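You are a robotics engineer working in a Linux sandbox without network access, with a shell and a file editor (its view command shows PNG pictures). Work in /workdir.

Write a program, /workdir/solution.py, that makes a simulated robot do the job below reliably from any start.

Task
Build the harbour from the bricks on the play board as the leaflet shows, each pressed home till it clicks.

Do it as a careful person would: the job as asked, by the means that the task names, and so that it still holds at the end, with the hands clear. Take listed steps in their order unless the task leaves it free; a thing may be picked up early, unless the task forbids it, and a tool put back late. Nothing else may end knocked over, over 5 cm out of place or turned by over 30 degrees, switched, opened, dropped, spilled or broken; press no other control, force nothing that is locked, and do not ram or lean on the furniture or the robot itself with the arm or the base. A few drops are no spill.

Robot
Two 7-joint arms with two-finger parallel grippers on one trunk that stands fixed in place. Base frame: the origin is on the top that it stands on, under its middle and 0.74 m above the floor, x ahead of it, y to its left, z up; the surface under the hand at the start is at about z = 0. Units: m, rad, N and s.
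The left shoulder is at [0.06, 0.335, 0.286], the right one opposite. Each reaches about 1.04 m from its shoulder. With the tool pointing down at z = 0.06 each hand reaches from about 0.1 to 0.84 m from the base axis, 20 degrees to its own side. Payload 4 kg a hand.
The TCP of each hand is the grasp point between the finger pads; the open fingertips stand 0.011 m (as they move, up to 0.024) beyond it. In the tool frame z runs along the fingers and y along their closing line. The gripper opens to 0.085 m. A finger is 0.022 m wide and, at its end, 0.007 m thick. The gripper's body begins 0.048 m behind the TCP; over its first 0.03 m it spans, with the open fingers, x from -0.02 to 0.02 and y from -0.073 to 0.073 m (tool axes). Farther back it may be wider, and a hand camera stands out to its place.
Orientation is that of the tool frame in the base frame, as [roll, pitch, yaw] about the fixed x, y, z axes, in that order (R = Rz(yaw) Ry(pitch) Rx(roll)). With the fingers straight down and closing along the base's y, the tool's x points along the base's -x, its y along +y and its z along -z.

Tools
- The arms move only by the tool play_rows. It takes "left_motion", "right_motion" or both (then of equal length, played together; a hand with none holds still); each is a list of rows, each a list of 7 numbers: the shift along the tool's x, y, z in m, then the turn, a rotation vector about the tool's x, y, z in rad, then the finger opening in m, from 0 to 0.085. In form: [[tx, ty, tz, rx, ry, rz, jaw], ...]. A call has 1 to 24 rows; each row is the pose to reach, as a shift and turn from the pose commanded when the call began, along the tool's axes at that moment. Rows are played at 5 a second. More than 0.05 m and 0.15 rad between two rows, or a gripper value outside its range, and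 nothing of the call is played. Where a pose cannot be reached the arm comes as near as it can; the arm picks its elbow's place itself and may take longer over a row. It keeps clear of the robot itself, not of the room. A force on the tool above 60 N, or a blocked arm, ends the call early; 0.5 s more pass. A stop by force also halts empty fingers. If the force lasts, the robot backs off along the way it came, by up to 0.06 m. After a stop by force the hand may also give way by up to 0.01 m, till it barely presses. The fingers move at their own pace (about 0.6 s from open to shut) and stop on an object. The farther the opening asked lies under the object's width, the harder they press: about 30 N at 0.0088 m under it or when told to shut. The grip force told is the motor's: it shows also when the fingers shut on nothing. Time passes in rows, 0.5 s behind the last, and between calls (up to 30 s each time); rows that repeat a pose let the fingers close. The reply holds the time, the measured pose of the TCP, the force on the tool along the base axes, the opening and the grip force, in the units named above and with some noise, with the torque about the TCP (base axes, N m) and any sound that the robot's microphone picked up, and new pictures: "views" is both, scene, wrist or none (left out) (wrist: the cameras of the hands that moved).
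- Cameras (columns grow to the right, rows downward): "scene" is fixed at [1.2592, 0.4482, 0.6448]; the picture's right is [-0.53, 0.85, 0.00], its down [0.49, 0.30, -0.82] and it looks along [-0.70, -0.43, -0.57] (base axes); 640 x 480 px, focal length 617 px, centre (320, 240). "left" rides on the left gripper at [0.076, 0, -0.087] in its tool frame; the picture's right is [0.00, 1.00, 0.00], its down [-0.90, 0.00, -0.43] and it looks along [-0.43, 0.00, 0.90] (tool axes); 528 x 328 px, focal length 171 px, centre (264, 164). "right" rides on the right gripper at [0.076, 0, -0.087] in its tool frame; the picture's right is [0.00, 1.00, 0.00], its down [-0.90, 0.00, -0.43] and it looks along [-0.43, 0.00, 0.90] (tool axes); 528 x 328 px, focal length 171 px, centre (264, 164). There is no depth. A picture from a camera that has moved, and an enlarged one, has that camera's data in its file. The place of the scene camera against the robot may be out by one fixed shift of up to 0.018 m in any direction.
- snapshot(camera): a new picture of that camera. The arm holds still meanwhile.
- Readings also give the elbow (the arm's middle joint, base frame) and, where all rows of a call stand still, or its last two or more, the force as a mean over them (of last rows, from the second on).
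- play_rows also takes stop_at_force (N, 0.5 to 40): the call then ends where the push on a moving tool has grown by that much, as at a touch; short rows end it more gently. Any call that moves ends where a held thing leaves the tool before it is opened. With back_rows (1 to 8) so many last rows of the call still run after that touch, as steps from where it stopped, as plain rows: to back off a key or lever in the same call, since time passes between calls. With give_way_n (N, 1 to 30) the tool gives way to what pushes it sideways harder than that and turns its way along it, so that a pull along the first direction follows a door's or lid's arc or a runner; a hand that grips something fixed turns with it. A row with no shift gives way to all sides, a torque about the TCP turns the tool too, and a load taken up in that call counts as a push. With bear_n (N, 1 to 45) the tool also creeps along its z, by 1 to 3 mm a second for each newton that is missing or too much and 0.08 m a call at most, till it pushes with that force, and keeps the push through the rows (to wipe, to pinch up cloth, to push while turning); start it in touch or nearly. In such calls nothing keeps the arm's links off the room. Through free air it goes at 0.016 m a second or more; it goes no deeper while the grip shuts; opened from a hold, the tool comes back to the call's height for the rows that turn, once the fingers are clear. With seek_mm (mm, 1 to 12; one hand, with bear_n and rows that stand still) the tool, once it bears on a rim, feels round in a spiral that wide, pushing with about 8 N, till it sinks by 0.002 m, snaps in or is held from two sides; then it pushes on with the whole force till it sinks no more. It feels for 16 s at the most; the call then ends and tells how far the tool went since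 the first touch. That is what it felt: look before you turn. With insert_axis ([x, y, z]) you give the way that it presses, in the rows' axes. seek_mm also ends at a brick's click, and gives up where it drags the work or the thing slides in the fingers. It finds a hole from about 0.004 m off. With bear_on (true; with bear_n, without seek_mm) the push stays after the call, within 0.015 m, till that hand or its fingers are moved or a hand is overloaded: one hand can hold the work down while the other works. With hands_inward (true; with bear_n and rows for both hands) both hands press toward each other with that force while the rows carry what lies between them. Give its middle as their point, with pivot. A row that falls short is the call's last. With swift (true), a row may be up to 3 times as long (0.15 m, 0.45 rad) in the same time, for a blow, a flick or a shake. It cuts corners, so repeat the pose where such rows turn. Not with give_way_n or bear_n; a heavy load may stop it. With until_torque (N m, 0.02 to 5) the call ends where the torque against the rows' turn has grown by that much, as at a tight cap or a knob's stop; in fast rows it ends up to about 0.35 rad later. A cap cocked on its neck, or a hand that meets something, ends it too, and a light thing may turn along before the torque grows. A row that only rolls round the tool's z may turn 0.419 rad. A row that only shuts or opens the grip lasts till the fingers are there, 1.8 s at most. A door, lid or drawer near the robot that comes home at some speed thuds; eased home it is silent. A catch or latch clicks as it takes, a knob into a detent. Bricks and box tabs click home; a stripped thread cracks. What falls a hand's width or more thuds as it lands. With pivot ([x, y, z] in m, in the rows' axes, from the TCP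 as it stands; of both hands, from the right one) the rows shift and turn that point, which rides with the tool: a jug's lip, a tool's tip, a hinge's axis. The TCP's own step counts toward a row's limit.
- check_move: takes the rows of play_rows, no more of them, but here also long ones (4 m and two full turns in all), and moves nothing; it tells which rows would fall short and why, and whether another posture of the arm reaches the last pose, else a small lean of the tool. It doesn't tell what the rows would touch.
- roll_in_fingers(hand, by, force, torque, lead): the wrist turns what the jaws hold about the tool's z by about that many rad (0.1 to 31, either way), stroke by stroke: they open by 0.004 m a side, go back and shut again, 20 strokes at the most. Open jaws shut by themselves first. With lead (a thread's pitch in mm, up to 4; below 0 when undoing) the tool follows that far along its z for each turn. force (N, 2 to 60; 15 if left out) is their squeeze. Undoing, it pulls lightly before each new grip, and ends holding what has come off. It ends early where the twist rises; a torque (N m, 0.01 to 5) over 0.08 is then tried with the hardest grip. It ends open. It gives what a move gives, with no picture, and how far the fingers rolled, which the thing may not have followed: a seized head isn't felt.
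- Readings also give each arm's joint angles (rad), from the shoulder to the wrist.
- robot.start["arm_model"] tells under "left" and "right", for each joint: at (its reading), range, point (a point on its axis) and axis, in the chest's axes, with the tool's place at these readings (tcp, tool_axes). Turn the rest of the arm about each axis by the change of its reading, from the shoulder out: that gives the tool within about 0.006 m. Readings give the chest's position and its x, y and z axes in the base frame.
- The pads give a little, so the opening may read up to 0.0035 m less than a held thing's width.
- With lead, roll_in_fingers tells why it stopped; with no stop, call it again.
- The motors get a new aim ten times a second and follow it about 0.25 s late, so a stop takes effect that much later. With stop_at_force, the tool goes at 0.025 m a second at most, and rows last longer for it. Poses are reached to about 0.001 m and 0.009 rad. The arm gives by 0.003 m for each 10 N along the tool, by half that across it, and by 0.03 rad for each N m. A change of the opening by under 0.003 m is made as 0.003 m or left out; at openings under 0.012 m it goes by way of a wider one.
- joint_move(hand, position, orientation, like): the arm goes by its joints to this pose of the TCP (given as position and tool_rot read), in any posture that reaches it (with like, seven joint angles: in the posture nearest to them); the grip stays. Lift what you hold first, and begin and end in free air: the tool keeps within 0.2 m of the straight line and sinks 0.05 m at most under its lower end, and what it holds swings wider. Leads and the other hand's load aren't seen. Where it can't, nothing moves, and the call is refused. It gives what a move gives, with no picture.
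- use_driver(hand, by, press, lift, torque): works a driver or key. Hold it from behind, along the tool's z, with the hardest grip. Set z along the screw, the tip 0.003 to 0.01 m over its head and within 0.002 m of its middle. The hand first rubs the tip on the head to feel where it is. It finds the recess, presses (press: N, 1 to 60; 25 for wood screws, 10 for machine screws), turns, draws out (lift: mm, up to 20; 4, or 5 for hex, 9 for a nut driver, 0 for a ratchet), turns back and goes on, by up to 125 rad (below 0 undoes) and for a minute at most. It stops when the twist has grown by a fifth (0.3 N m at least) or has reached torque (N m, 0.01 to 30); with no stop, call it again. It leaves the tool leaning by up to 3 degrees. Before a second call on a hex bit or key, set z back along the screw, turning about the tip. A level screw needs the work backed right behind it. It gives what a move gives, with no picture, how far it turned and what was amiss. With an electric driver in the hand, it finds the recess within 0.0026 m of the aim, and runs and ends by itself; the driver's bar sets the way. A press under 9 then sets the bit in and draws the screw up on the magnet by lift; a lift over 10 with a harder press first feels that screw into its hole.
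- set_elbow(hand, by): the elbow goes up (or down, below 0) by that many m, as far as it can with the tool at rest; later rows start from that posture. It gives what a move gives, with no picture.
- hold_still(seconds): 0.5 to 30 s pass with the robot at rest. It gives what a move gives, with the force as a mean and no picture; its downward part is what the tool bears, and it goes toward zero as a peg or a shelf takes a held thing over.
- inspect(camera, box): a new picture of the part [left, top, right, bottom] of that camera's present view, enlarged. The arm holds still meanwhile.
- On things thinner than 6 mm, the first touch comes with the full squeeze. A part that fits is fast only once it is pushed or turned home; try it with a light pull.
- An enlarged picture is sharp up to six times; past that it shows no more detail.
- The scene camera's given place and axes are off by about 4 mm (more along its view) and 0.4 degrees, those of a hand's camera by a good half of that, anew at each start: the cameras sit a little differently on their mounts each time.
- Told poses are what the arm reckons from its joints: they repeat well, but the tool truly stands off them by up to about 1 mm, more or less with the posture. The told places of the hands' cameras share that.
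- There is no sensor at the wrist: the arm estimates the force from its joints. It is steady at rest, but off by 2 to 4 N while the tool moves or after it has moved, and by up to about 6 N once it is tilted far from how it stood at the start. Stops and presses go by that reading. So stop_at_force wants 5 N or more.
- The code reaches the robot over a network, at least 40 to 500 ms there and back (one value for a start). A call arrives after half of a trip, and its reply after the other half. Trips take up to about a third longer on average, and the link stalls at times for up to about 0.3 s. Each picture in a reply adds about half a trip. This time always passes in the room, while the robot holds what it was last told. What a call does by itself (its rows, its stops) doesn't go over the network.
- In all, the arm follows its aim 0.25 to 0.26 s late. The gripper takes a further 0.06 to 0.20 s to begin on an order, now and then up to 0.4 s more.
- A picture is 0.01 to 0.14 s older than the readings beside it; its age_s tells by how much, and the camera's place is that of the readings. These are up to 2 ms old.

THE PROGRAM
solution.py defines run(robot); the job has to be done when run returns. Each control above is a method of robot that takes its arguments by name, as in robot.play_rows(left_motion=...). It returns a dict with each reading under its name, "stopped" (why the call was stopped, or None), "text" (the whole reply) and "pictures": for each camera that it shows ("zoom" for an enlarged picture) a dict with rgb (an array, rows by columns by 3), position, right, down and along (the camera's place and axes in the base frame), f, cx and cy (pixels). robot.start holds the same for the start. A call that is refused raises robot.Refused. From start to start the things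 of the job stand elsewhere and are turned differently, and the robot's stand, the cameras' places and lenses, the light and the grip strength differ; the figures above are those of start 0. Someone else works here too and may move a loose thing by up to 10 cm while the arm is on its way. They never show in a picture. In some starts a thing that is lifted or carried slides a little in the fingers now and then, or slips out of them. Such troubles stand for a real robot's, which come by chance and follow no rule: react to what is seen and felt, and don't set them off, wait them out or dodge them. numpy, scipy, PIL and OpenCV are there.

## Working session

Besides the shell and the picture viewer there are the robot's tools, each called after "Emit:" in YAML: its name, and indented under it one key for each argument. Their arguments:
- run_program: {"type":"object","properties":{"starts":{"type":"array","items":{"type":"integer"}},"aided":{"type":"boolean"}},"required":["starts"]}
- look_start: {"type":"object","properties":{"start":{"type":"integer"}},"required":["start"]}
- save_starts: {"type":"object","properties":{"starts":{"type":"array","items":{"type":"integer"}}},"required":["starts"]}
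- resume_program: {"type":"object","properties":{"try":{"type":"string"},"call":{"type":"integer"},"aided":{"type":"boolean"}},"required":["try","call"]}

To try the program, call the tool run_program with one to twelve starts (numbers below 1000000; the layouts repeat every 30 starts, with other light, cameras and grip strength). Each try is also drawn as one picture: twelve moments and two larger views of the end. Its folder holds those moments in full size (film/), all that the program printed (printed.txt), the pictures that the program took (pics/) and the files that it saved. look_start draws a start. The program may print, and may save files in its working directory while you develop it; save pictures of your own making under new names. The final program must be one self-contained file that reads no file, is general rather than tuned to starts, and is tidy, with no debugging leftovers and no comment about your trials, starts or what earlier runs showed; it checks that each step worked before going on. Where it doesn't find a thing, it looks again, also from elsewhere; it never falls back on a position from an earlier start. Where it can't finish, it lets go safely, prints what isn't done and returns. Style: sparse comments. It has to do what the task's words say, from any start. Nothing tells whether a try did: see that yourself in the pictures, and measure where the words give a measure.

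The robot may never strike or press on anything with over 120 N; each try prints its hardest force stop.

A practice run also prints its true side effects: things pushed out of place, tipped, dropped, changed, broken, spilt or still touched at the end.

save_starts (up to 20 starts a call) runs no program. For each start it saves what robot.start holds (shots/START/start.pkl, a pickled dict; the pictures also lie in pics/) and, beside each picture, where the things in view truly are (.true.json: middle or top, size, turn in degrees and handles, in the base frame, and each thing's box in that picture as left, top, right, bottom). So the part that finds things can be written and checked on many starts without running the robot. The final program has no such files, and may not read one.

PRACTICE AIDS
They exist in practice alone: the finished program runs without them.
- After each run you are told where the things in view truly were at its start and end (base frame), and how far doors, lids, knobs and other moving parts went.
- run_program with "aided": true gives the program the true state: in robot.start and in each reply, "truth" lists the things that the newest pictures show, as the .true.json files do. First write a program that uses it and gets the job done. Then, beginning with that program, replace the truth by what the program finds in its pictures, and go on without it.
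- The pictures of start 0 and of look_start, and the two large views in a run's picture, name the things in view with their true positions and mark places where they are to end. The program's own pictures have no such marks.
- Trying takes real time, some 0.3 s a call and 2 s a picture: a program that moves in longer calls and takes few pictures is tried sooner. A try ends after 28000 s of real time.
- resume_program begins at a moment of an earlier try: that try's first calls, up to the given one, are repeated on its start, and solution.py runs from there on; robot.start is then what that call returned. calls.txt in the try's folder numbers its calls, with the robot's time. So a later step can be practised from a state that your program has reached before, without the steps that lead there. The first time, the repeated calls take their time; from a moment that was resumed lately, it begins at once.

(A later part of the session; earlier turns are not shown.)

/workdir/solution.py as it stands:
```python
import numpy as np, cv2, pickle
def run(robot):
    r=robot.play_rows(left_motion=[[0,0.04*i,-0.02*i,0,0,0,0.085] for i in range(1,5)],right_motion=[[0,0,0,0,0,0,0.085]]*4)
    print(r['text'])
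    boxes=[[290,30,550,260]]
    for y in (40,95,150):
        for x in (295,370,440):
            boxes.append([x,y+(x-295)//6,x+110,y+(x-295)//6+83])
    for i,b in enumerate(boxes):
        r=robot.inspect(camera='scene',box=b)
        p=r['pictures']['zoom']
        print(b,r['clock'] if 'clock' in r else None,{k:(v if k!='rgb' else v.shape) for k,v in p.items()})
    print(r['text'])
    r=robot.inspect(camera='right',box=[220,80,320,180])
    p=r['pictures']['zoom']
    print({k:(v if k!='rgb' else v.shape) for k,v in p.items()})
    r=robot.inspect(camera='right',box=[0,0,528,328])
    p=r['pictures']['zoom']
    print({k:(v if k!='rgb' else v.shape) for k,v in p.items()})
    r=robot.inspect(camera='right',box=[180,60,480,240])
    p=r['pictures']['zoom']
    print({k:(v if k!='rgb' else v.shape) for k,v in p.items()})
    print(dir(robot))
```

Emit:
run_program:
  starts: [0]
  aided: true

```text
start 0: the program ran to its end; ended at 8 s after 14 calls; force stops 0; side effects: none; picture: runs/003_start0/film.png
truly, at the start (base frame, m): blue base plate middle [0.537, 0.02, 0.014], turned -23.0 degrees; grey two-by-four brick middle [0.485, 0.316, 0.021], turned -70.0 degrees; grey two-by-four brick middle [0.543, -0.272, 0.021], turned 89.0 degrees; grey two-by-four brick middle [0.578, 0.395, 0.019], turned -64.0 degrees; red two-by-four brick middle [0.627, 0.19, 0.021], turned -171.0 degrees; yellow two-by-four brick middle [0.474, -0.167, 0.021], turned 94.0 degrees; white round brick middle [0.704, 0.374, 0.021], turned -91.0 degrees; red two-by-four brick middle [0.448, -0.264, 0.021], turned 177.0 degrees; red round brick middle [0.66, -0.228, 0.021], turned 166.0 degrees; green two-by-two sloped brick middle [0.645, -0.15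, 0.021], turned 135.0 degrees; green two-by-two sloped brick middle [0.689, -0.295, 0.021], turned 167.0 degrees; black two-by-two sloped brick middle [0.562, -0.157, 0.021], turned -137.0 degrees; black two-by-two sloped brick middle [0.607, 0.286, 0.021], turned 23.0 degrees; white round brick middle [0.612, -0.223, 0.021], turned 92.0 degrees; yellow two-by-two brick middle [0.545, 0.228, 0.021], turned -86.0 degrees; red two-by-two building plate middle [0.72, -0.393, 0.01], turned -72.0 degrees
truly, at the end (base frame, m): blue base plate middle [0.537, 0.02, 0.014], turned -23.0 degrees; grey two-by-four brick middle [0.485, 0.316, 0.021], turned -70.0 degrees; grey two-by-four brick middle [0.543, -0.272, 0.021], turned 89.0 degrees; grey two-by-four brick middle [0.578, 0.395, 0.019], turned -64.0 degrees; red two-by-four brick middle [0.627, 0.19, 0.021], turned -171.0 degrees; yellow two-by-four brick middle [0.474, -0.167, 0.021], turned 94.0 degrees; white round brick middle [0.704, 0.374, 0.021], turned -91.0 degrees; red two-by-four brick middle [0.448, -0.264, 0.021], turned 177.0 degrees; red round brick middle [0.66, -0.228, 0.021], turned 166.0 degrees; green two-by-two sloped brick middle [0.645, -0.15, 0.021], turned 135.0 degrees; green two-by-two sloped brick middle [0.689, -0.295, 0.021], turned 167.0 degrees; black two-by-two sloped brick middle [0.562, -0.157, 0.021], turned -137.0 degrees; black two-by-two sloped brick middle [0.607, 0.286, 0.021], turned 23.0 degrees; white round brick middle [0.612, -0.223, 0.021], turned 92.0 degrees; yellow two-by-two brick middle [0.545, 0.228, 0.021], turned -86.0 degrees; red two-by-two building plate middle [0.72, -0.393, 0.01], turned -72.0 degrees
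f': 3570.1, 'cx': -287.2, 'cy': 769.2, 'age_s': 0.028, 'rgb': (480, 640, 3)}
[440, 119, 550, 202] None {'position': array([1.2592, 0.4482, 0.6448]), 'right': array([-0.5262,  0.8504,  0.    ]), 'down': array([ 0.4885,  0.3022, -0.8186]), 'along': array([-0.6961, -0.4307, -0.5744]), 'f': 3570.1, 'cx': -692.0, 'cy': 699.8, 'age_s': 0.046, 'rgb': (480, 640, 3)}
[295, 150, 405, 233] None {'position': array([1.2592, 0.4482, 0.6448]), 'right': array([-0.5262,  0.8504,  0.    ]), 'down': array([ 0.4885,  0.3022, -0.8186]), 'along': array([-0.6961, -0.4307, -0.5744]), 'f': 3570.1, 'cx': 146.5, 'cy': 520.5, 'age_s': 0.021, 'rgb': (480, 640, 3)}
[370, 162, 480, 245] None {'position': array([1.2592, 0.4482, 0.6448]), 'right': array([-0.5262,  0.8504,  0.    ]), 'down': array([ 0.4885,  0.3022, -0.8186]), 'along': array([-0.6961, -0.4307, -0.5744]), 'f': 3570.1, 'cx': -287.2, 'cy': 451.1, 'age_s': 0.015, 'rgb': (480, 640, 3)}
[440, 174, 550, 257] None {'position': array([1.2592, 0.4482, 0.6448]), 'right': array([-0.5262,  0.8504,  0.    ]), 'down': array([ 0.4885,  0.3022, -0.8186]), 'along': array([-0.6961, -0.4307, -0.5744]), 'f': 3570.1, 'cx': -692.0, 'cy': 381.7, 'age_s': 0.02, 'rgb': (480, 640, 3)}
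5.78 times; it has an f, cx and cy of its own
{'position': array([ 0.4188, -0.2257,  0.3623]), 'right': array([ 1.9e-03,  1.0e+00, -3.0e-04]), 'down': array([ 0.9022, -0.0015,  0.4313]), 'along': array([ 0.4313, -0.0011, -0.9022]), 'f': 561.5, 'cx': 244.3, 'cy': 275.5, 'age_s': 0.047, 'rgb': (328, 528, 3)}
{'position': array([ 0.4188, -0.2257,  0.3623]), 'right': array([ 1.9e-03,  1.0e+00, -3.0e-04]), 'down': array([ 0.9023, -0.0015,  0.4313]), 'along': array([ 0.4313, -0.0011, -0.9023]), 'f': 171.2, 'cx': 264.0, 'cy': 164.0, 'age_s': 0.028, 'rgb': (328, 528, 3)}
{'position': array([ 0.4188, -0.2257,  0.3623]), 'right': array([ 1.9e-03,  1.0e+00, -3.0e-04]), 'down': array([ 0.9023, -0.0015,  0.4313]), 'along': array([ 0.4313, -0.0011, -0.9023]), 'f': 301.3, 'cx': 147.8, 'cy': 188.6, 'age_s': 0.033, 'rgb': (328, 528, 3)}
['Refused', '__class__', '__delattr__', '__dict__', '__dir__', '__doc__', '__eq__', '__firstlineno__', '__format__', '__ge__', '__getattr__', '__getattribute__', '__getstate__', '__gt__', '__hash__', '__init__', '__init_subclass__', '__le__', '__lt__', '__module__', '__ne__', '__new__', '__reduce__', '__reduce_ex__', '__repr__', '__setattr__', '__sizeof__', '__static_attributes__', '__str__', '__subclasshook__', '__weakref__', '_answer', '_n', 'start']
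```

```bash
cd /workdir; ls -R runs/003_start0 | head -70; head -40 runs/003_start0/printed.txt; cat runs/003_start0/calls.txt
```

```text
runs/003_start0:
calls.txt
film
film.png
pics
printed.txt
solution.py

runs/003_start0/film:
00_0s.png
01_0s.png
02_0s.png
03_5s.png
04_5s.png
05_5s.png
06_5s.png
07_5s.png
08_5s.png
09_8s.png
10_8s.png
11_8s.png

runs/003_start0/pics:
000_left.json
000_left.png
000_right.json
000_right.png
000_scene.json
000_scene.png
002_zoom.json
002_zoom.png
003_zoom.json
003_zoom.png
004_zoom.json
004_zoom.png
005_zoom.json
005_zoom.png
006_zoom.json
006_zoom.png
007_zoom.json
007_zoom.png
008_zoom.json
008_zoom.png
009_zoom.json
009_zoom.png
011_zoom.json
011_zoom.png
012_zoom.json
012_zoom.png
013_zoom.json
013_zoom.png
014_zoom.json
014_zoom.png
015_zoom.json
015_zoom.png
clock: 1.7
left_position: [0.4239, 0.3377, 0.4167]
left_tool_rot: [-3.138, 0.0, 3.14]
left_contact_force: [1.8, -1.3, -0.7]
left_ft_torque: [0.35, 0.29, 0.04]
left_opening: 0.0853
left_finger_force: 0.0
left_joint angles: [-0.555, 0.164, -0.648, 1.361, 0.096, 1.646, 3.063]
left_elbow: [0.1119, 0.3701, 0.7021]
right_position: [0.4945, -0.2256, 0.2747]
right_tool_rot: [3.142, 0.0, 3.141]
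right_contact_force: [0.1, 0.1, -0.1]
right_ft_torque: [0.01, -0.01, 0.01]
right_opening: 0.0853
right_finger_force: 0.1
right_joint angles: [-0.428, 0.586, -1.11, 1.497, 0.529, 1.384, 2.428]
right_elbow: [0.264, -0.433, 0.639]
left joints allow a turn about the tool's z of: [0.0, -6.109]
right joints allow a turn about the tool's z of: [6.109, -1.047]
chest position: [-0.0, -0.0, 0.2857]
chest axes: [[1.0, 0.0, 0.0], [0.0, 1.0, 0.0], [0.0, 0.0, 1.0]]
[290, 30, 550, 260] None {'position': array([1.2592, 0.4482, 0.6448]), 'right': array([-0.5262,  0.8504,  0.    ]), 'down': array([ 0.4885,  0.3022, -0.8186]), 'along': array([-0.6961, -0.4307, -0.5744]), 'f': 1288.3, 'cx': 111.3, 'cy': 438.3, 'age_s': 0.025, 'rgb': (480, 640, 3)}
[295, 40, 405, 123] None {'position': array([1.2592, 0.4482, 0.6448]), 'right': array([-0.5262,  0.8504,  0.    ]), 'down': array([ 0.4885,  0.3022, -0.8186]), 'along': array([-0.6961, -0.4307, -0.5744]), 'f': 3570.1, 'cx': 146.5, 'cy': 1156.6, 'age_s': 0.022, 'rgb': (480, 640, 3)}
[370, 52, 480, 135] None {'position': array([1.2592, 0.4482, 0.6448]), 'right': array([-0.5262,  0.8504,  0.    ]), 'down': array([ 0.4885,  0.3022, -0.8186]), 'along': array([-0.6961, -0.4307, -0.5744]), 'f': 3570.1, 'cx': -287.2, 'cy': 1087.2, 'age_s': 0.014, 'rgb': (480, 640, 3)}
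[440, 64, 550, 147] None {'position': array([1.2592, 0.4482, 0.6448]), 'right': array([-0.5262,  0.8504,  0.    ]), 'down': array([ 0.4885,  0.3022, -0.8186]), 'along': array([-0.6961, -0.4307, -0.5744]), 'f': 3570.1, 'cx': -692.0, 'cy': 1017.8, 'age_s': 0.042, 'rgb': (480, 640, 3)}
[295, 95, 405, 178] None {'position': array([1.2592, 0.4482, 0.6448]), 'right': array([-0.5262,  0.8504,  0.    ]), 'down': array([ 0.4885,  0.3022, -0.8186]), 'along': array([-0.6961, -0.4307, -0.5744]), 'f': 3570.1, 'cx': 146.5, 'cy': 838.6, 'age_s': 0.033, 'rgb': (480, 640, 3)}
[370, 107, 480, 190] None {'position': array([1.2592, 0.4482, 0.6448]), 'right': array([-0.5262,  0.8504,  0.    ]), 'down': array([ 0.4885,  0.3022, -0.8186]), 'along': array([-0.6961, -0.4307, -0.5744]), 'f': 3570.1, 'cx': -287.2, 'cy': 769.2, 'age_s': 0.028, 'rgb': (480, 640, 3)}
[440, 119, 550, 202] None {'position': array([1.2592, 0.4482, 0.6448]), 'right': array([-0.5262,  0.8504,  0.    ]), 'down': array([ 0.4885,  0.3022, -0.8186]), 'along': array([-0.6961, -0.4307, -0.5744]), 'f': 3570.1, 'cx': -692.0, 'cy': 699.8, 'age_s': 0.046, 'rgb': (480, 640, 3)}
[295, 150, 405, 233] None {'position': array([1.2592, 0.4482, 0.6448]), 'right': array([-0.5262,  0.8504,  0.    ]), 'down': array([ 0.4885,  0.3022, -0.8186]), 'along': array([-0.6961, -0.4307, -0.5744]), 'f': 3570.1, 'cx': 146.5, 'cy': 520.5, 'age_s': 0.021, 'rgb': (480, 640, 3)}
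[370, 162, 480, 245] None {'position': array([1.2592, 0.4482, 0.6448]), 'right': array([-0.5262,  0.8504,  0.    ]), 'down': array([ 0.4885,  0.3022, -0.8186]), 'along': array([-0.6961, -0.4307, -0.5744]), 'f': 3570.1, 'cx': -287.2, 'cy': 451.1, 'age_s': 0.015, 'rgb': (480, 640, 3)}
[440, 174, 550, 257] None {'position': array([1.2592, 0.4482, 0.6448]), 'right': array([-0.5262,  0.8504,  0.    ]), 'down': array([ 0.4885,  0.3022, -0.8186]), 'along': array([-0.6961, -0.4307, -0.5744]), 'f': 3570.1, 'cx': -692.0, 'cy': 381.7, 'age_s': 0.02, 'rgb': (480, 640, 3)}
5.78 times; it has an f, cx and cy of its own
{'position': array([ 0.4188, -0.2257,  0.3623]), 'right': array([ 1.9e-03,  1.0e+00, -3.0e-04]), 'down': array([ 0.9022, -0.0015,  0.4313]), 'along': array([ 0.4313, -0.0011, -0.9022]), 'f': 561.5, 'cx': 244.3, 'cy': 275.5, 'age_s': 0.047, 'rgb': (328, 528, 3)}
{'position': array([ 0.4188, -0.2257,  0.3623]), 'right': array([ 1.9e-03,  1.0e+00, -3.0e-04]), 'down': array([ 0.9023, -0.0015,  0.4313]), 'along': array([ 0.4313, -0.0011, -0.9023]), 'f': 171.2, 'cx': 264.0, 'cy': 164.0, 'age_s': 0.028, 'rgb': (328, 528, 3)}
{'position': array([ 0.4188, -0.2257,  0.3623]), 'right': array([ 1.9e-03,  1.0e+00, -3.0e-04]), 'down': array([ 0.9023, -0.0015,  0.4313]), 'along': array([ 0.4313, -0.0011, -0.9023]), 'f': 301.3, 'cx': 147.8, 'cy': 188.6, 'age_s': 0.033, 'rgb': (328, 528, 3)}
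['Refused', '__class__', '__delattr__', '__dict__', '__dir__', '__doc__', '__eq__', '__firstlineno__', '__format__', '__ge__', '__getattr__', '__getattribute__', '__getstate__', '__gt__', '__hash__', '__init__', '__init_subclass__', '__le__', '__lt__', '__module__', '__ne__', '__new__', '__reduce__', '__reduce_ex__', '__repr__', '__setattr__', '__sizeof__', '__static_attributes__', '__str__', '__subclasshook__', '__weakref__', '_answer', '_n', 'start']
1 1.7 s play_rows
2 2.0 s inspect
3 2.6 s inspect
4 3.1 s inspect
5 3.5 s inspect
6 4.0 s inspect
7 4.4 s inspect
8 4.8 s inspect
9 5.3 s inspect
10 5.8 s inspect
11 6.2 s inspect
12 6.6 s inspect
13 7.1 s inspect
14 7.5 s inspect
```

```bash
cd /workdir/runs/003_start0/pics; python3 -c "
import cv2,numpy as np
I=[cv2.imread(f'{i:03d}_zoom.png') for i in [3,4,5,6,7,8,9,11,12]]
cv2.imwrite('/workdir/v/l.png',np.vstack([np.hstack(I[k*3:k*3+3]) for k in range(3)]))
"
```

```text
(no output)
```

View /workdir/v/l.png

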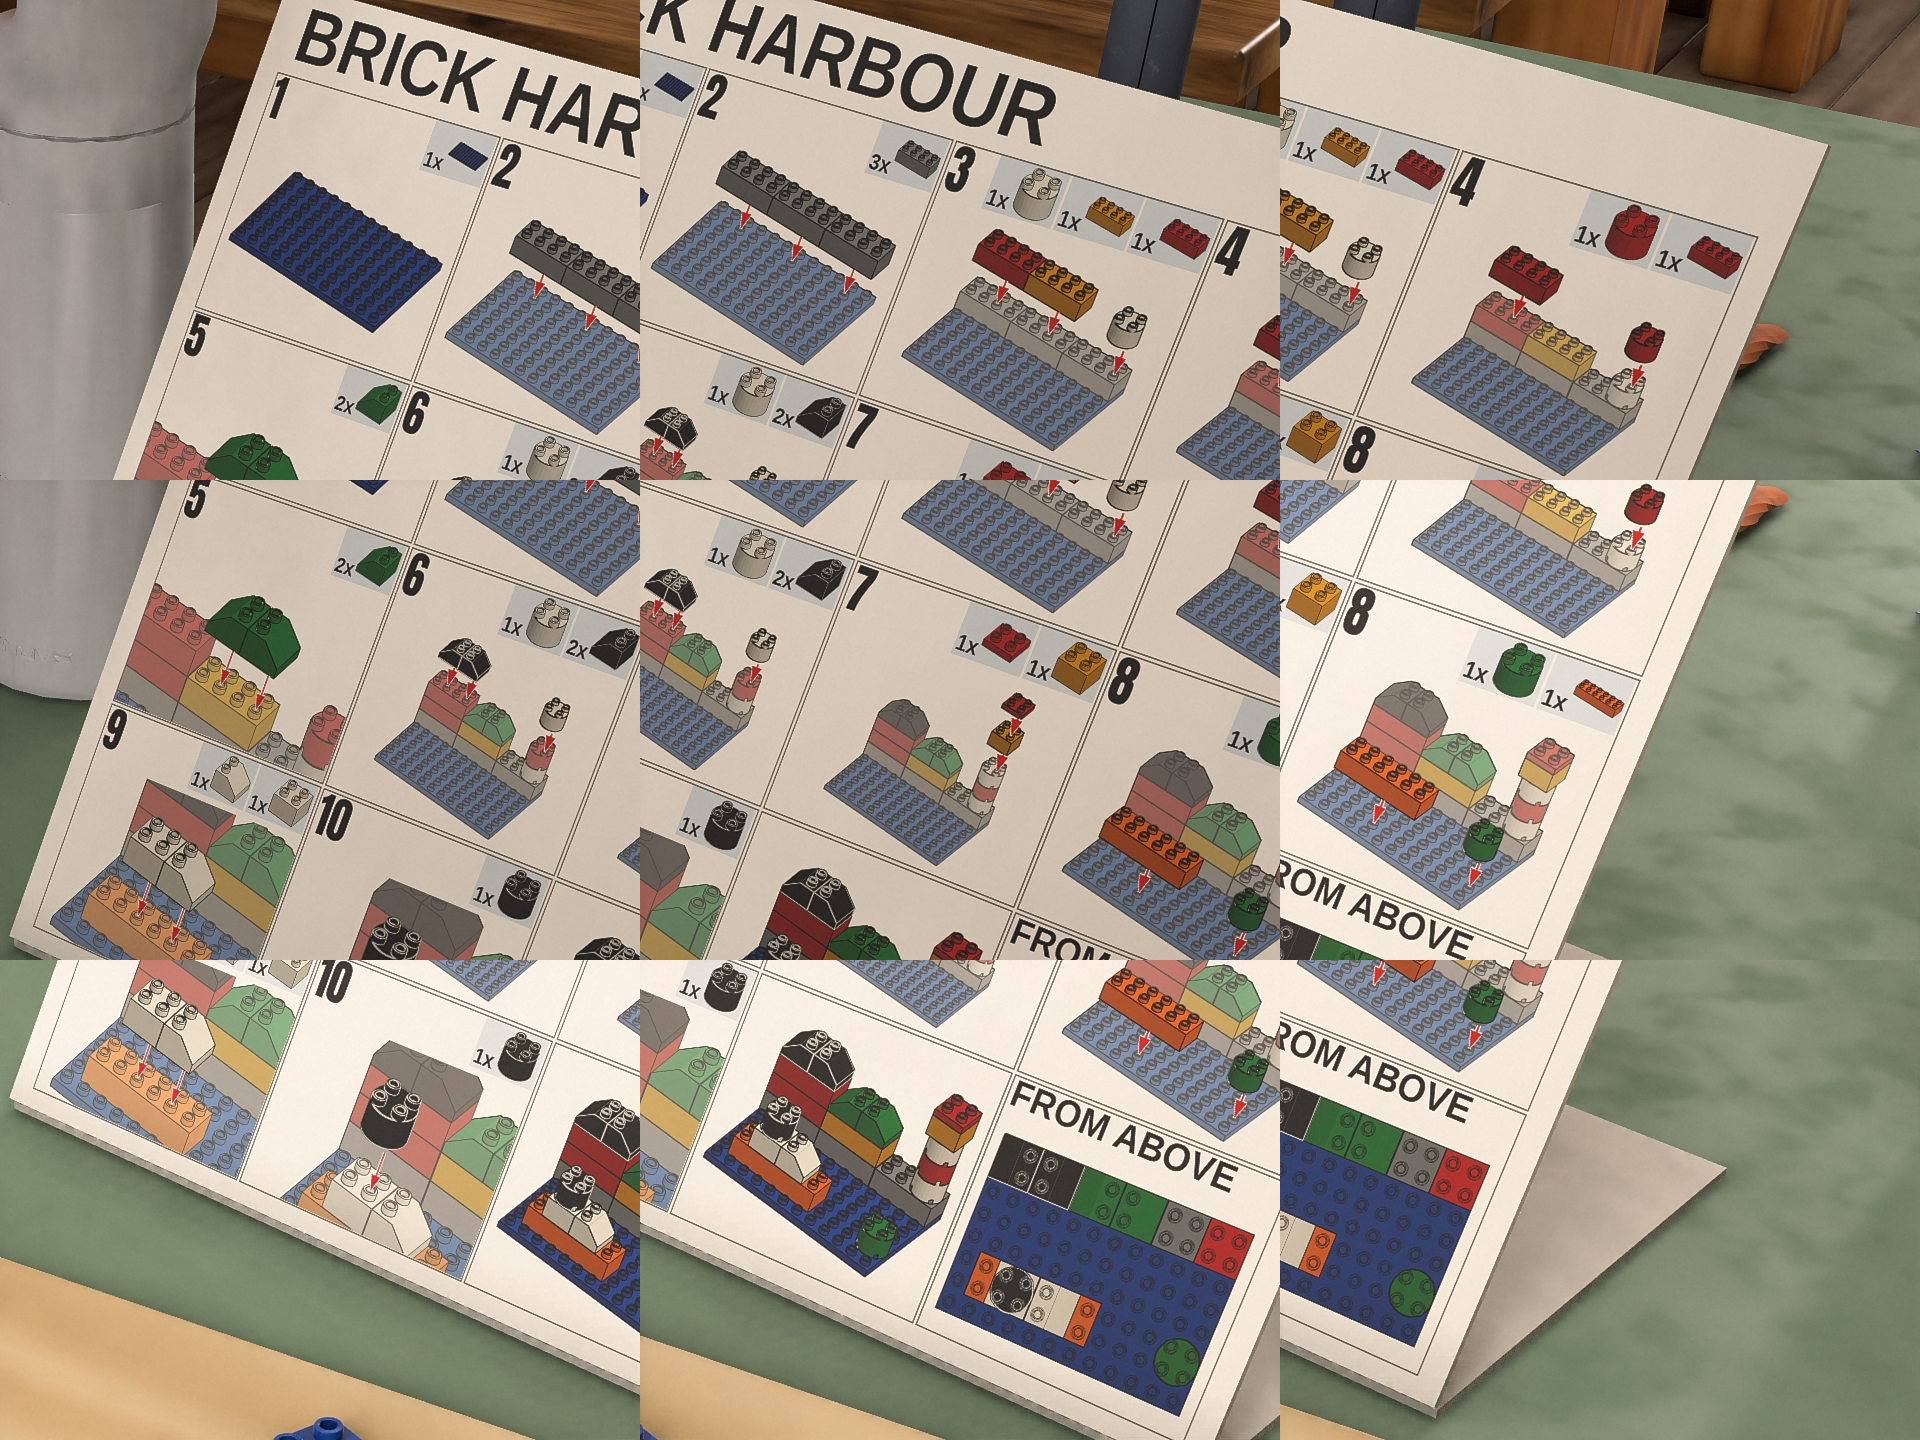

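```bash
cd /workdir/runs/003_start0/pics; python3 -c "
import cv2,numpy as np
im=cv2.imread('011_zoom.png')
src=np.float32([[1003-640,1133-960],[1254-640,1234-960],[1179-640,1416-960],[935-640,1307-960]])
dst=np.float32([[40,40],[1000,40],[1000,680],[40,680]])
H=cv2.getPerspectiveTransform(src,dst)
o=cv2.warpPerspective(im,H,(1040,720),flags=cv2.INTER_CUBIC)
o=(255*(o/255.)**0.7).astype(np.uint8)
for i in range(12): cv2.putText(o,str(i),(70+80*i,30),0,0.8,(0,0,255),2)
for j in range(8): cv2.putText(o,str(j),(10,90+80*j),0,0.8,(0,0,255),2)
a=cv2.resize(im[50:330,50:350],None,fx=720/280,fy=720/280,interpolation=cv2.INTER_CUBIC)
cv2.imwrite('/workdir/v/l.png',np.hstack([o,a]))
"
```

```text
(no output)
```

View /workdir/v/l.png

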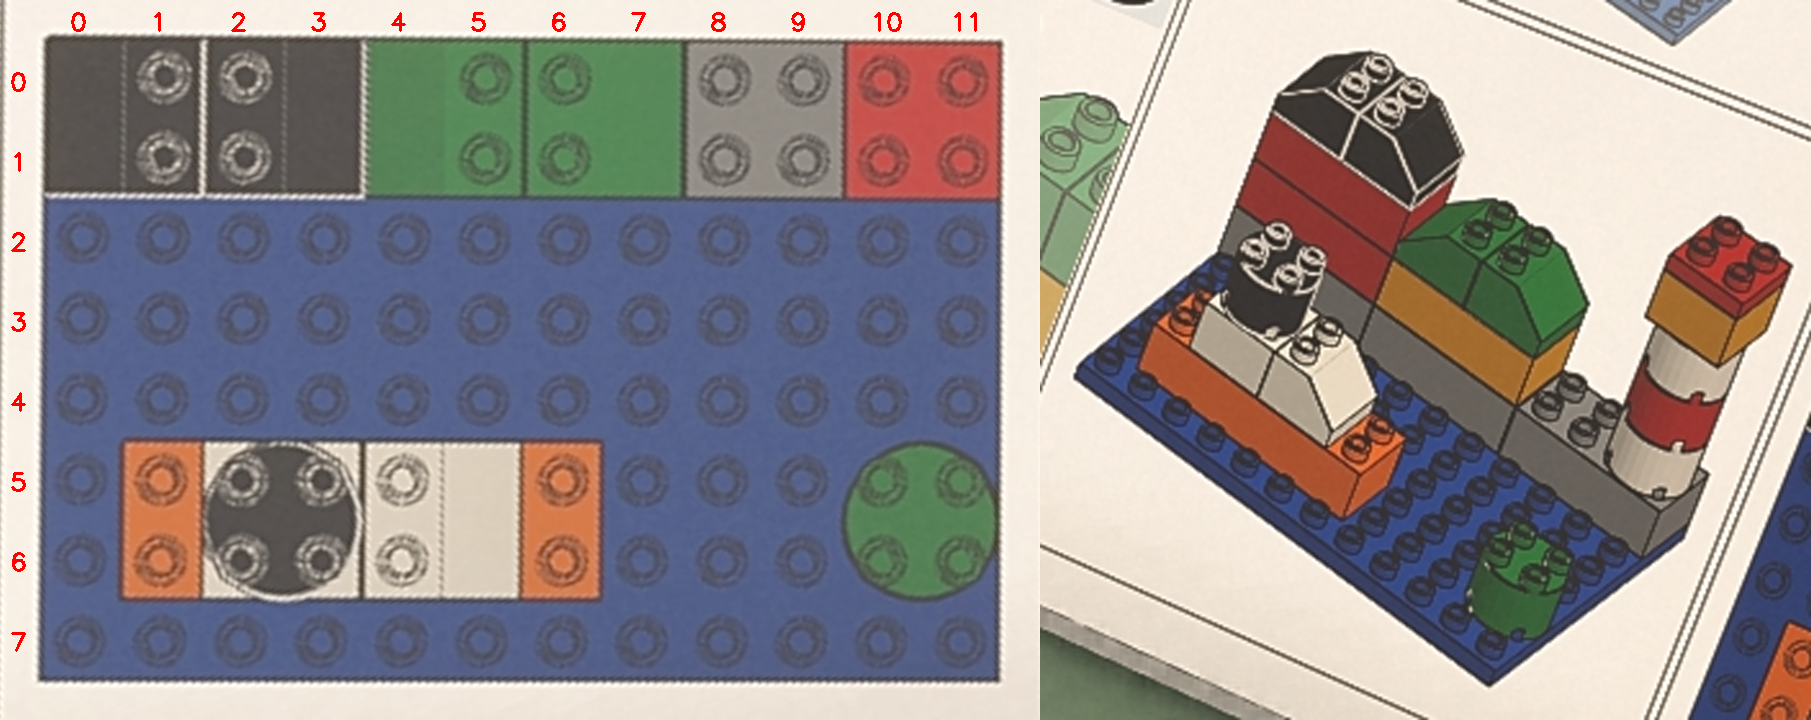

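View /workdir/runs/003_start0/film.png

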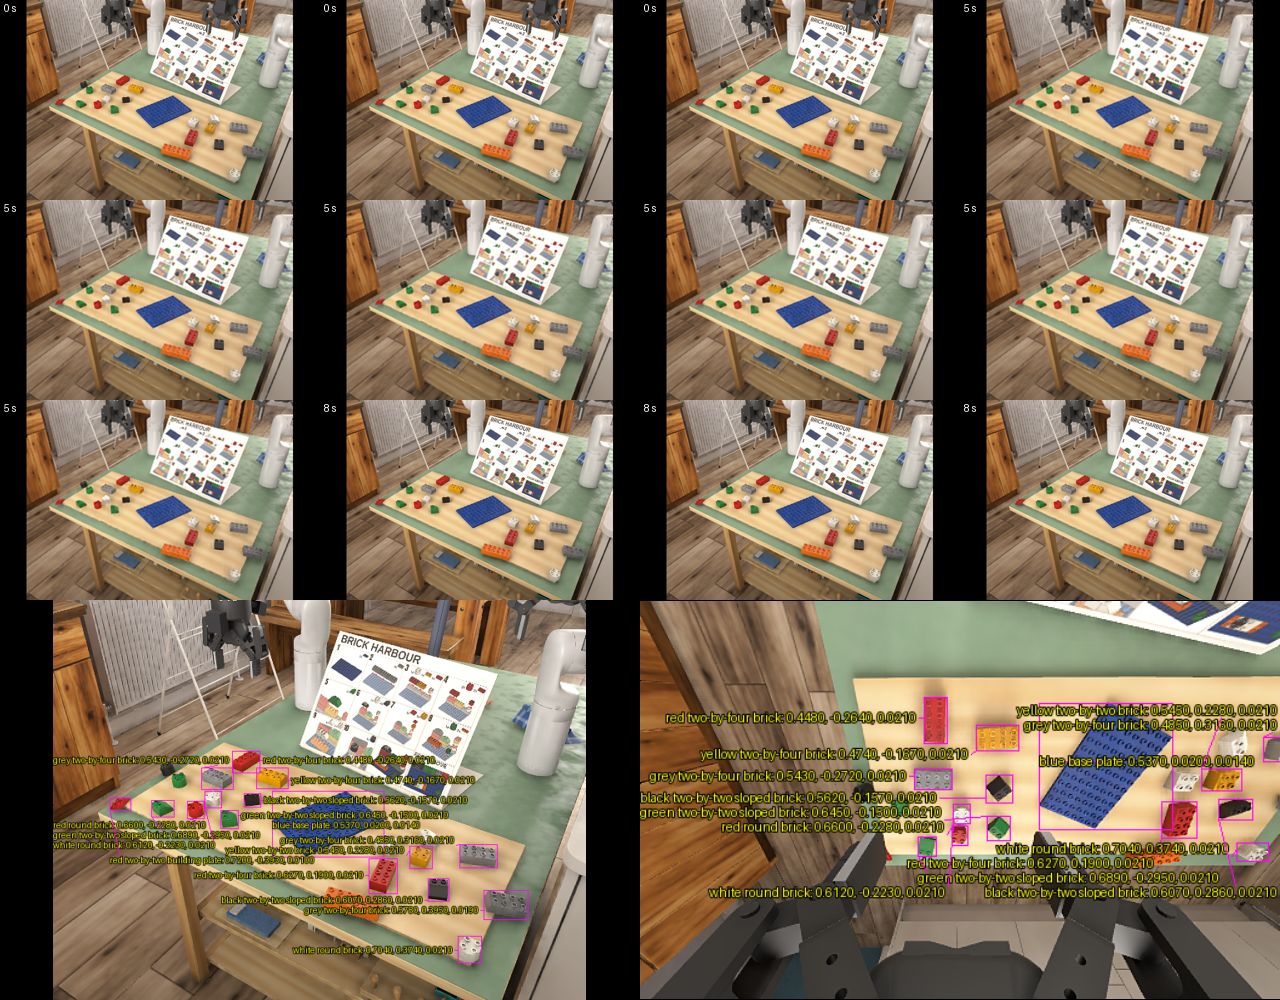

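```bash
cd /workdir; mkdir -p dev; cat > dev/base0.py <<'E'
import numpy as np, cv2, pickle, time
from scipy.spatial.transform import Rotation as Rot
np.set_printoptions(precision=4,suppress=True,linewidth=160)
def Rz(a): return Rot.from_euler('z',a).as_matrix()
def down(yaw): return Rz(yaw)@np.diag([1.,-1,-1])
class B:
    def __init__(s,robot):
        s.r=robot; s.last=robot.start; s.jaw={h:min(0.085,robot.start[h+'_opening']) for h in('left','right')}; s.log=[]
    def pose(s,h):
        return np.array(s.last[h+'_position']),Rot.from_euler('xyz',s.last[h+'_tool_rot']).as_matrix()
    def call(s,name,**k):
        r=getattr(s.r,name)(**k)
        if 'left_position' in r: s.last=r
        return r
    def go(s,h,p,R=None,jaw=None,step=0.04,hold=0,**k):
        p0,R0=s.pose(h)
        if R is None:R=R0
        if jaw is not None: s.jaw[h]=jaw
        d=R0.T@(np.array(p)-p0); w=Rot.from_matrix(R0.T@R).as_rotvec()
        n=max(1,int(np.ceil(max(np.linalg.norm(d)/step,np.linalg.norm(w)/0.14))))
        rows=[[*map(float,d*i/n),*map(float,w*i/n),s.jaw[h]] for i in range(1,n+1)]
        rows+=[rows[-1]]*hold
        r=s.call('play_rows',**{h+'_motion':rows},**k)
        p1,R1=s.pose(h)
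        print('go',h,r['clock'],'err mm',(p1-p)*1000,'rot',Rot.from_matrix(R1@R.T).as_rotvec(),'F',r[h+'_contact_force'],'open',r[h+'_opening'],r[h+'_finger_force'],r['stopped'])
        return r
    def zoom(s,cam,pic,P,mag):
        d=np.array(P)-pic['position']; z=d@pic['along']
        u=pic['cx']+pic['f']*(d@pic['right'])/z; v=pic['cy']+pic['f']*(d@pic['down'])/z
        H,W=pic['rgb'].shape[:2]; w=W/mag; hh=H/mag
        l=int(np.clip(u-w/2,0,W-w)); t=int(np.clip(v-hh/2,0,H-hh))
        r=s.r.inspect(camera=cam,box=[l,t,l+int(w),t+int(round(hh))])
        return r
def extra(r):
    return [l for l in r['text'].split('\n') if not l.startswith(('left_','right_','chest','left joints','right joints'))]
E
cat dev/base0.py - > solution.py <<'E'
def run(robot):
    b=B(robot); h='right'
    t=time.time()
    r=b.go(h,[0.543,-0.272,0.10],down(np.radians(179+89-90)),views='wrist')
    print(r.keys()); print(extra(r))
    pic=r['pictures'][h]
    z=b.zoom(h,pic,[0.543,-0.272,0.02],3); print(z.keys(), z['text'], z.get('truth'))
    z=b.zoom(h,pic,[0.69,-0.36,0.02],2); print(z.get('truth'))
    R=down(np.radians(89))
    b.go(h,[0.543,-0.272,0.10],R,jaw=0.05)
    b.go(h,[0.543,-0.272,0.06],R)
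    b.go(h,[0.543,-0.272,0.0395],R)
    r=b.go(h,[0.543,-0.272,0.0395],R,jaw=0.0,hold=3,views='wrist'); print(extra(r))
    r=b.go(h,[0.543,-0.272,0.10],R,views='both');print(extra(r))
    pic=r['pictures'][h]
    z=b.zoom(h,pic,[0.543,-0.272,0.082],3); print(z.get('truth'))
    a=np.radians(-23); c=np.array([0.537,0.02,0])+Rz(a)@[-0.064,-0.048,0]
    R=down(a+np.pi)
    r=b.go(h,c+[0,0,0.09],R,views='wrist')
    z=b.zoom(h,r['pictures'][h],c+[0,0,0.04],2); print(z.get('truth'))
    b.go(h,c+[0,0,0.055],R)
    b.go(h,c+[0,0,0.055],R)
    r=b.go(h,c+[0,0,0.03],R,step=0.003,stop_at_force=6,views='wrist');print(r['text']); print(r['truth'])
    z=b.zoom(h,r['pictures'][h],c+[0,0,0.02],3); print(z.get('truth'))
    r=b.call('play_rows',right_motion=[[0,0,0,0,0,0,0]]*10,bear_n=30,seek_mm=3,views='wrist');print(r['text'])
    z=b.zoom(h,r['pictures'][h],c+[0,0,0.02],3); print(z.get('truth'))
    r=b.call('play_rows',right_motion=[[0,0,0,0,0,0,0.045]]*3);print(r['text'])
    r=b.go(h,c+[0,0,0.12],R,jaw=0.045,views='both')
    z=b.zoom(h,r['pictures'][h],c+[0,0,0.02],3); print(z.get('truth'))
    z=b.zoom('scene',r['pictures']['scene'],c+[0,0,0.02],6); print(z.get('truth'))
    print(time.time()-t)
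E
```

```text
(no output)
```

Emit:
run_program:
  starts: [0]
  aided: true

```text
start 0: the program ran to its end; ended at 43 s after 21 calls; force stops 0; side effects: none; picture: runs/004_start0/film.png
truly, at the start (base frame, m): blue base plate middle [0.537, 0.02, 0.014], turned -23.0 degrees; grey two-by-four brick middle [0.485, 0.316, 0.021], turned -70.0 degrees; grey two-by-four brick middle [0.543, -0.272, 0.021], turned 89.0 degrees; grey two-by-four brick middle [0.578, 0.395, 0.019], turned -64.0 degrees; red two-by-four brick middle [0.627, 0.19, 0.021], turned -171.0 degrees; yellow two-by-four brick middle [0.474, -0.167, 0.021], turned 94.0 degrees; white round brick middle [0.704, 0.374, 0.021], turned -91.0 degrees; red two-by-four brick middle [0.448, -0.264, 0.021], turned 177.0 degrees; red round brick middle [0.66, -0.228, 0.021], turned 166.0 degrees; green two-by-two sloped brick middle [0.645, -0.15, 0.021], turned 135.0 degrees; green two-by-two sloped brick middle [0.689, -0.295, 0.021], turned 167.0 degrees; black two-by-two sloped brick middle [0.562, -0.157, 0.021], turned -137.0 degrees; black two-by-two sloped brick middle [0.607, 0.286, 0.021], turned 23.0 degrees; white round brick middle [0.612, -0.223, 0.021], turned 92.0 degrees; yellow two-by-two brick middle [0.545, 0.228, 0.021], turned -86.0 degrees; red two-by-two building plate middle [0.72, -0.393, 0.01], turned -72.0 degrees
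truly, at the end (base frame, m): blue base plate middle [0.542, 0.02, 0.014], turned -24.0 degrees; grey two-by-four brick middle [0.485, 0.316, 0.021], turned -70.0 degrees; grey two-by-four brick middle [0.464, 0.002, 0.03], turned 156.0 degrees; grey two-by-four brick middle [0.578, 0.395, 0.019], turned -64.0 degrees; red two-by-four brick middle [0.627, 0.19, 0.021], turned -171.0 degrees; yellow two-by-four brick middle [0.474, -0.167, 0.021], turned 94.0 degrees; white round brick middle [0.704, 0.374, 0.021], turned -91.0 degrees; red two-by-four brick middle [0.448, -0.264, 0.021], turned 177.0 degrees; red round brick middle [0.66, -0.228, 0.021], turned 166.0 degrees; green two-by-two sloped brick middle [0.645, -0.15, 0.021], turned 135.0 degrees; green two-by-two sloped brick middle [0.689, -0.295, 0.021], turned 167.0 degrees; black two-by-two sloped brick middle [0.562, -0.157, 0.021], turned -137.0 degrees; black two-by-two sloped brick middle [0.607, 0.286, 0.021], turned 23.0 degrees; white round brick middle [0.612, -0.223, 0.021], turned 92.0 degrees; yellow two-by-two brick middle [0.545, 0.228, 0.021], turned -86.0 degrees; red two-by-two building plate middle [0.72, -0.393, 0.01], turned -72.0 degrees
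: 'blue base plate', 'centre': [0.542, 0.02, 0.014], 'size': [0.192, 0.128, 0.011], 'yaw': -24.0, 'tilt': 0, 'foot_top_z': [0.009, 0.02]}, {'name': 'grey two-by-four brick', 'centre': [0.485, 0.316, 0.021], 'size': [0.064, 0.032, 0.023], 'yaw': -70.0, 'tilt': 0, 'foot_top_z': [0.009, 0.032]}, {'name': 'grey two-by-four brick', 'centre': [0.464, 0.002, 0.03], 'size': [0.064, 0.032, 0.023], 'yaw': 156.0, 'tilt': 0, 'foot_top_z': [0.018, 0.042]}, {'name': 'grey two-by-four brick', 'centre': [0.578, 0.395, 0.019], 'size': [0.064, 0.032, 0.023], 'yaw': -64.0, 'tilt': 12, 'foot_top_z': [0.0, 0.038]}, {'name': 'red two-by-four brick', 'centre': [0.627, 0.19, 0.021], 'size': [0.064, 0.032, 0.023], 'yaw': -171.0, 'tilt': 0, 'foot_top_z': [0.009, 0.032]}, {'name': 'yellow two-by-four brick', 'centre': [0.474, -0.167, 0.021], 'size': [0.064, 0.032, 0.023], 'yaw': 94.0, 'tilt': 0, 'foot_top_z': [0.009, 0.032]}, {'name': 'white round brick', 'centre': [0.704, 0.374, 0.021], 'size': [0.032, 0.032, 0.023], 'yaw': -91.0, 'tilt': 0, 'foot_top_z': [0.009, 0.032]}, {'name': 'red two-by-four brick', 'centre': [0.448, -0.264, 0.021], 'size': [0.064, 0.032, 0.023], 'yaw': 177.0, 'tilt': 0, 'foot_top_z': [0.009, 0.032]}, {'name': 'red round brick', 'centre': [0.66, -0.228, 0.021], 'size': [0.032, 0.032, 0.023], 'yaw': 166.0, 'tilt': 0, 'foot_top_z': [0.009, 0.032]}, {'name': 'green two-by-two sloped brick', 'centre': [0.645, -0.15, 0.021], 'size': [0.032, 0.032, 0.023], 'yaw': 135.0, 'tilt': 0, 'foot_top_z': [0.009, 0.032]}, {'name': 'green two-by-two sloped brick', 'centre': [0.689, -0.295, 0.021], 'size': [0.032, 0.032, 0.023], 'yaw': 167.0, 'tilt': 0, 'foot_top_z': [0.009, 0.032]}, {'name': 'black two-by-two sloped brick', 'centre': [0.562, -0.157, 0.021], 'size': [0.032, 0.032, 0.023], 'yaw':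 -137.0, 'tilt': 0, 'foot_top_z': [0.009, 0.032]}, {'name': 'black two-by-two sloped brick', 'centre': [0.607, 0.286, 0.021], 'size': [0.032, 0.032, 0.023], 'yaw': 23.0, 'tilt': 0, 'foot_top_z': [0.009, 0.032]}, {'name': 'white round brick', 'centre': [0.612, -0.223, 0.021], 'size': [0.032, 0.032, 0.023], 'yaw': 92.0, 'tilt': 0, 'foot_top_z': [0.009, 0.032]}, {'name': 'yellow two-by-two brick', 'centre': [0.545, 0.228, 0.021], 'size': [0.032, 0.032, 0.023], 'yaw': -86.0, 'tilt': 0, 'foot_top_z': [0.009, 0.032]}, {'name': 'red two-by-two building plate', 'centre': [0.72, -0.393, 0.01], 'size': [0.032, 0.032, 0.011], 'yaw': -72.0, 'tilt': 19, 'foot_top_z': [0.0, 0.02]}]
132.48508381843567
```

```bash
cd /workdir/runs/004_start0; cut -c1-420 printed.txt | grep -v -E '^(left_|chest|left joints)'; cat calls.txt | tr '\n' ';'; ls pics | grep png | tr '\n' ' '
```

```text
go right 1.7 err mm [ 0.4  0.1 -0.6] rot [-0.0015  0.0021  0.0023] F [-0.4, 1.7, 2.0] open 0.0853 0.1 None
dict_keys(['stopped', 'text', 'clock', 'left_position', 'left_tool_rot', 'left_contact_force', 'left_ft_torque', 'left_opening', 'left_finger_force', 'left_joint angles', 'left_elbow', 'right_position', 'right_tool_rot', 'right_contact_force', 'right_ft_torque', 'right_opening', 'right_finger_force', 'right_joint angles', 'right_elbow', "right joints allow a turn about the tool's z of", 'chest position', 'chest axes'
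['clock: 1.7']
dict_keys(['stopped', 'text', '3.00 times; it has an f, cx and cy of its own', 'truth', 'pictures']) 3.00 times; it has an f, cx and cy of its own [{'name': 'blue base plate', 'centre': [0.537, 0.02, 0.014], 'size': [0.192, 0.128, 0.011], 'yaw': -23.0, 'tilt': 0, 'foot_top_z': [0.009, 0.02]}, {'name': 'grey two-by-four brick', 'centre': [0.485, 0.316, 0.021], 'size': [0.064, 0.032, 0.023], 'yaw': -70.0, 'tilt': 0, 'f
[{'name': 'blue base plate', 'centre': [0.537, 0.02, 0.014], 'size': [0.192, 0.128, 0.011], 'yaw': -23.0, 'tilt': 0, 'foot_top_z': [0.009, 0.02]}, {'name': 'grey two-by-four brick', 'centre': [0.485, 0.316, 0.021], 'size': [0.064, 0.032, 0.023], 'yaw': -70.0, 'tilt': 0, 'foot_top_z': [0.009, 0.032]}, {'name': 'grey two-by-four brick', 'centre': [0.543, -0.272, 0.021], 'size': [0.064, 0.032, 0.023], 'yaw': 89.0, 'tilt
go right 6.0 err mm [-0.7 -0.4  0.7] rot [ 0.002  -0.0016 -0.0053] F [-0.2, -0.3, 1.4] open 0.05 0.0 None
go right 7.3 err mm [-0.6  0.5  0. ] rot [ 0.002   0.0006 -0.0023] F [1.1, 0.2, 2.8] open 0.05 0.0 None
go right 8.3 err mm [ 1.2 -0.4 -0.3] rot [ 0.002  -0.0006  0.0067] F [1.0, -0.5, 1.4] open 0.05 0.1 None
go right 9.9 err mm [0.1 0.5 0.3] rot [-0.0051 -0.0055 -0.0013] F [1.7, -0.5, 1.6] open 0.0316 29.6 None
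['clock: 9.9']
go right 11.2 err mm [-0.8 -1.  -0.2] rot [ 0.0021  0.0056 -0.0013] F [1.7, -0.6, 1.2] open 0.0316 30.2 None
['clock: 11.2']
[{'name': 'blue base plate', 'centre': [0.537, 0.02, 0.014], 'size': [0.192, 0.128, 0.011], 'yaw': -23.0, 'tilt': 0, 'foot_top_z': [0.009, 0.02]}, {'name': 'grey two-by-four brick', 'centre': [0.485, 0.316, 0.021], 'size': [0.064, 0.032, 0.023], 'yaw': -70.0, 'tilt': 0, 'foot_top_z': [0.009, 0.032]}, {'name': 'grey two-by-four brick', 'centre': [0.543, -0.273, 0.081], 'size': [0.064, 0.032, 0.023], 'yaw': 89.0, 'tilt
go right 14.6 err mm [ 0.7674  0.3774 -0.3   ] rot [ 0.0004 -0.0002  0.0038] F [0.9, -0.6, 2.2] open 0.0316 29.8 None
[{'name': 'blue base plate', 'centre': [0.537, 0.02, 0.014], 'size': [0.192, 0.128, 0.011], 'yaw': -23.0, 'tilt': 0, 'foot_top_z': [0.009, 0.02]}, {'name': 'grey two-by-four brick', 'centre': [0.485, 0.316, 0.021], 'size': [0.064, 0.032, 0.023], 'yaw': -70.0, 'tilt': 0, 'foot_top_z': [0.009, 0.032]}, {'name': 'grey two-by-four brick', 'centre': [0.46, 0.001, 0.071], 'size': [0.064, 0.032, 0.023], 'yaw': 157.0, 'tilt'
go right 16.2 err mm [-0.6326  0.1774  0.4   ] rot [ 0.0015 -0.0006 -0.0002] F [1.2, -0.2, 1.3] open 0.0316 30.2 None
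go right 17.2 err mm [-0.1326 -0.8226  0.1   ] rot [ 0.0022  0.0012 -0.0002] F [1.2, -0.2, 1.5] open 0.0316 30.4 None
go right 18.8 err mm [-0.1326  0.8774 19.7   ] rot [0.0022 0.0012 0.0018] F [0.9, -0.7, 1.5] open 0.0316 29.5 stopped in row 4 (right hand): the force on the tool changed by as much as was asked; the commanded pose now lies on the row's line, as far along as the tool got
clock: 18.8
right_position: [0.4592, 0.0017, 0.0497]
right_tool_rot: [3.14, -0.002, 2.742]
right_contact_force: [0.9, -0.7, 1.5]
right_ft_torque: [0.23, 0.08, -0.09]
right_opening: 0.0316
right_finger_force: 29.5
right_joint angles: [0.283, 0.929, -0.726, 1.557, 0.717, 0.939, 1.494]
right_elbow: [0.3831, -0.2441, 0.5411]
right joints allow a turn about the tool's z of: [5.934, -1.92]
stopped in row 4 (right hand): the force on the tool changed by as much as was asked; the commanded pose now lies on the row's line, as far along as the tool got
[{'name': 'blue base plate', 'centre': [0.537, 0.02, 0.014], 'size': [0.192, 0.128, 0.011], 'yaw': -23.0, 'tilt': 0, 'foot_top_z': [0.009, 0.02]}, {'name': 'grey two-by-four brick', 'centre': [0.485, 0.316, 0.021], 'size': [0.064, 0.032, 0.023], 'yaw': -70.0, 'tilt': 0, 'foot_top_z': [0.009, 0.032]}, {'name': 'grey two-by-four brick', 'centre': [0.46, 0.002, 0.031], 'size': [0.064, 0.032, 0.023], 'yaw': 157.0, 'tilt'
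[{'name': 'blue base plate', 'centre': [0.537, 0.02, 0.014], 'size': [0.192, 0.128, 0.011], 'yaw': -23.0, 'tilt': 0, 'foot_top_z': [0.009, 0.02]}, {'name': 'grey two-by-four brick', 'centre': [0.485, 0.316, 0.021], 'size': [0.064, 0.032, 0.023], 'yaw': -70.0, 'tilt': 0, 'foot_top_z': [0.009, 0.032]}, {'name': 'grey two-by-four brick', 'centre': [0.46, 0.002, 0.031], 'size': [0.064, 0.032, 0.023], 'yaw': 157.0, 'tilt'
clock: 36.8
right_position: [0.463, 0.002, 0.0484]
right_tool_rot: [3.14, 0.005, 2.726]
right_contact_force: [-0.2, 2.4, 9.3]
right_mean force: [1.01, -0.48, 9.11]
right_ft_torque: [0.12, 0.08, -0.02]
right_opening: 0.0316
right_finger_force: 29.8
right_joint angles: [0.291, 0.929, -0.709, 1.55, 0.712, 0.932, 1.487]
right_elbow: [0.3819, -0.241, 0.5408]
right joints allow a turn about the tool's z of: [5.934, -1.745]
the right tool went since the first touch: [0.0028, 0.0008, -0.0006]
[{'name': 'blue base plate', 'centre': [0.542, 0.02, 0.014], 'size': [0.192, 0.128, 0.011], 'yaw': -24.0, 'tilt': 0, 'foot_top_z': [0.009, 0.02]}, {'name': 'grey two-by-four brick', 'centre': [0.485, 0.316, 0.021], 'size': [0.064, 0.032, 0.023], 'yaw': -70.0, 'tilt': 0, 'foot_top_z': [0.009, 0.032]}, {'name': 'grey two-by-four brick', 'centre': [0.464, 0.002, 0.03], 'size': [0.064, 0.032, 0.023], 'yaw': 156.0, 'tilt'
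clock: 40.0
right_position: [0.4631, 0.0018, 0.0484]
right_tool_rot: [3.14, 0.005, 2.726]
right_contact_force: [1.0, 0.3, 1.9]
right_mean force: [0.97, 0.24, 1.92]
right_ft_torque: [0.08, 0.18, -0.13]
right_opening: 0.0456
right_finger_force: 0.0
right_joint angles: [0.29, 0.927, -0.709, 1.55, 0.712, 0.932, 1.487]
right_elbow: [0.382, -0.2411, 0.542]
right joints allow a turn about the tool's z of: [5.934, -1.745]
go right 41.2 err mm [-0.5326 -2.9226 -4.1   ] rot [-0.0006 -0.003   0.0088] F [0.9, 0.7, 0.8] open 0.0456 0.1 None
[{'name': 'blue base plate', 'centre': [0.542, 0.02, 0.014], 'size': [0.192, 0.128, 0.011], 'yaw': -24.0, 'tilt': 0, 'foot_top_z': [0.009, 0.02]}, {'name': 'grey two-by-four brick', 'centre': [0.485, 0.316, 0.021], 'size': [0.064, 0.032, 0.023], 'yaw': -70.0, 'tilt': 0, 'foot_top_z': [0.009, 0.032]}, {'name': 'grey two-by-four brick', 'centre': [0.464, 0.002, 0.03], 'size': [0.064, 0.032, 0.023], 'yaw': 156.0, 'tilt'
[{'name': 'blue base plate', 'centre': [0.542, 0.02, 0.014], 'size': [0.192, 0.128, 0.011], 'yaw': -24.0, 'tilt': 0, 'foot_top_z': [0.009, 0.02]}, {'name': 'grey two-by-four brick', 'centre': [0.485, 0.316, 0.021], 'size': [0.064, 0.032, 0.023], 'yaw': -70.0, 'tilt': 0, 'foot_top_z': [0.009, 0.032]}, {'name': 'grey two-by-four brick', 'centre': [0.464, 0.002, 0.03], 'size': [0.064, 0.032, 0.023], 'yaw': 156.0, 'tilt'
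132.48508381843567
1 1.7 s play_rows;2 2.3 s inspect;3 2.7 s inspect;4 6.0 s play_rows;5 7.3 s play_rows;6 8.3 s play_rows;7 9.9 s play_rows;8 11.2 s play_rows;9 11.8 s inspect;10 14.6 s play_rows;11 15.0 s inspect;12 16.2 s play_rows;13 17.2 s play_rows;14 18.8 s play_rows;15 19.2 s inspect;16 36.8 s play_rows;17 37.2 s inspect;18 40.0 s play_rows;19 41.2 s play_rows;20 41.8 s inspect;21 42.3 s inspect;000_left.png 000_right.png 000_scene.png 001_right.png 002_zoom.png 003_zoom.png 008_right.png 009_right.png 009_scene.png 010_zoom.png 011_right.png 012_zoom.png 016_right.png 017_zoom.png 018_right.png 020_zoom.png 022_right.png 022_scene.png 023_zoom.png 024_zoom.png 
```

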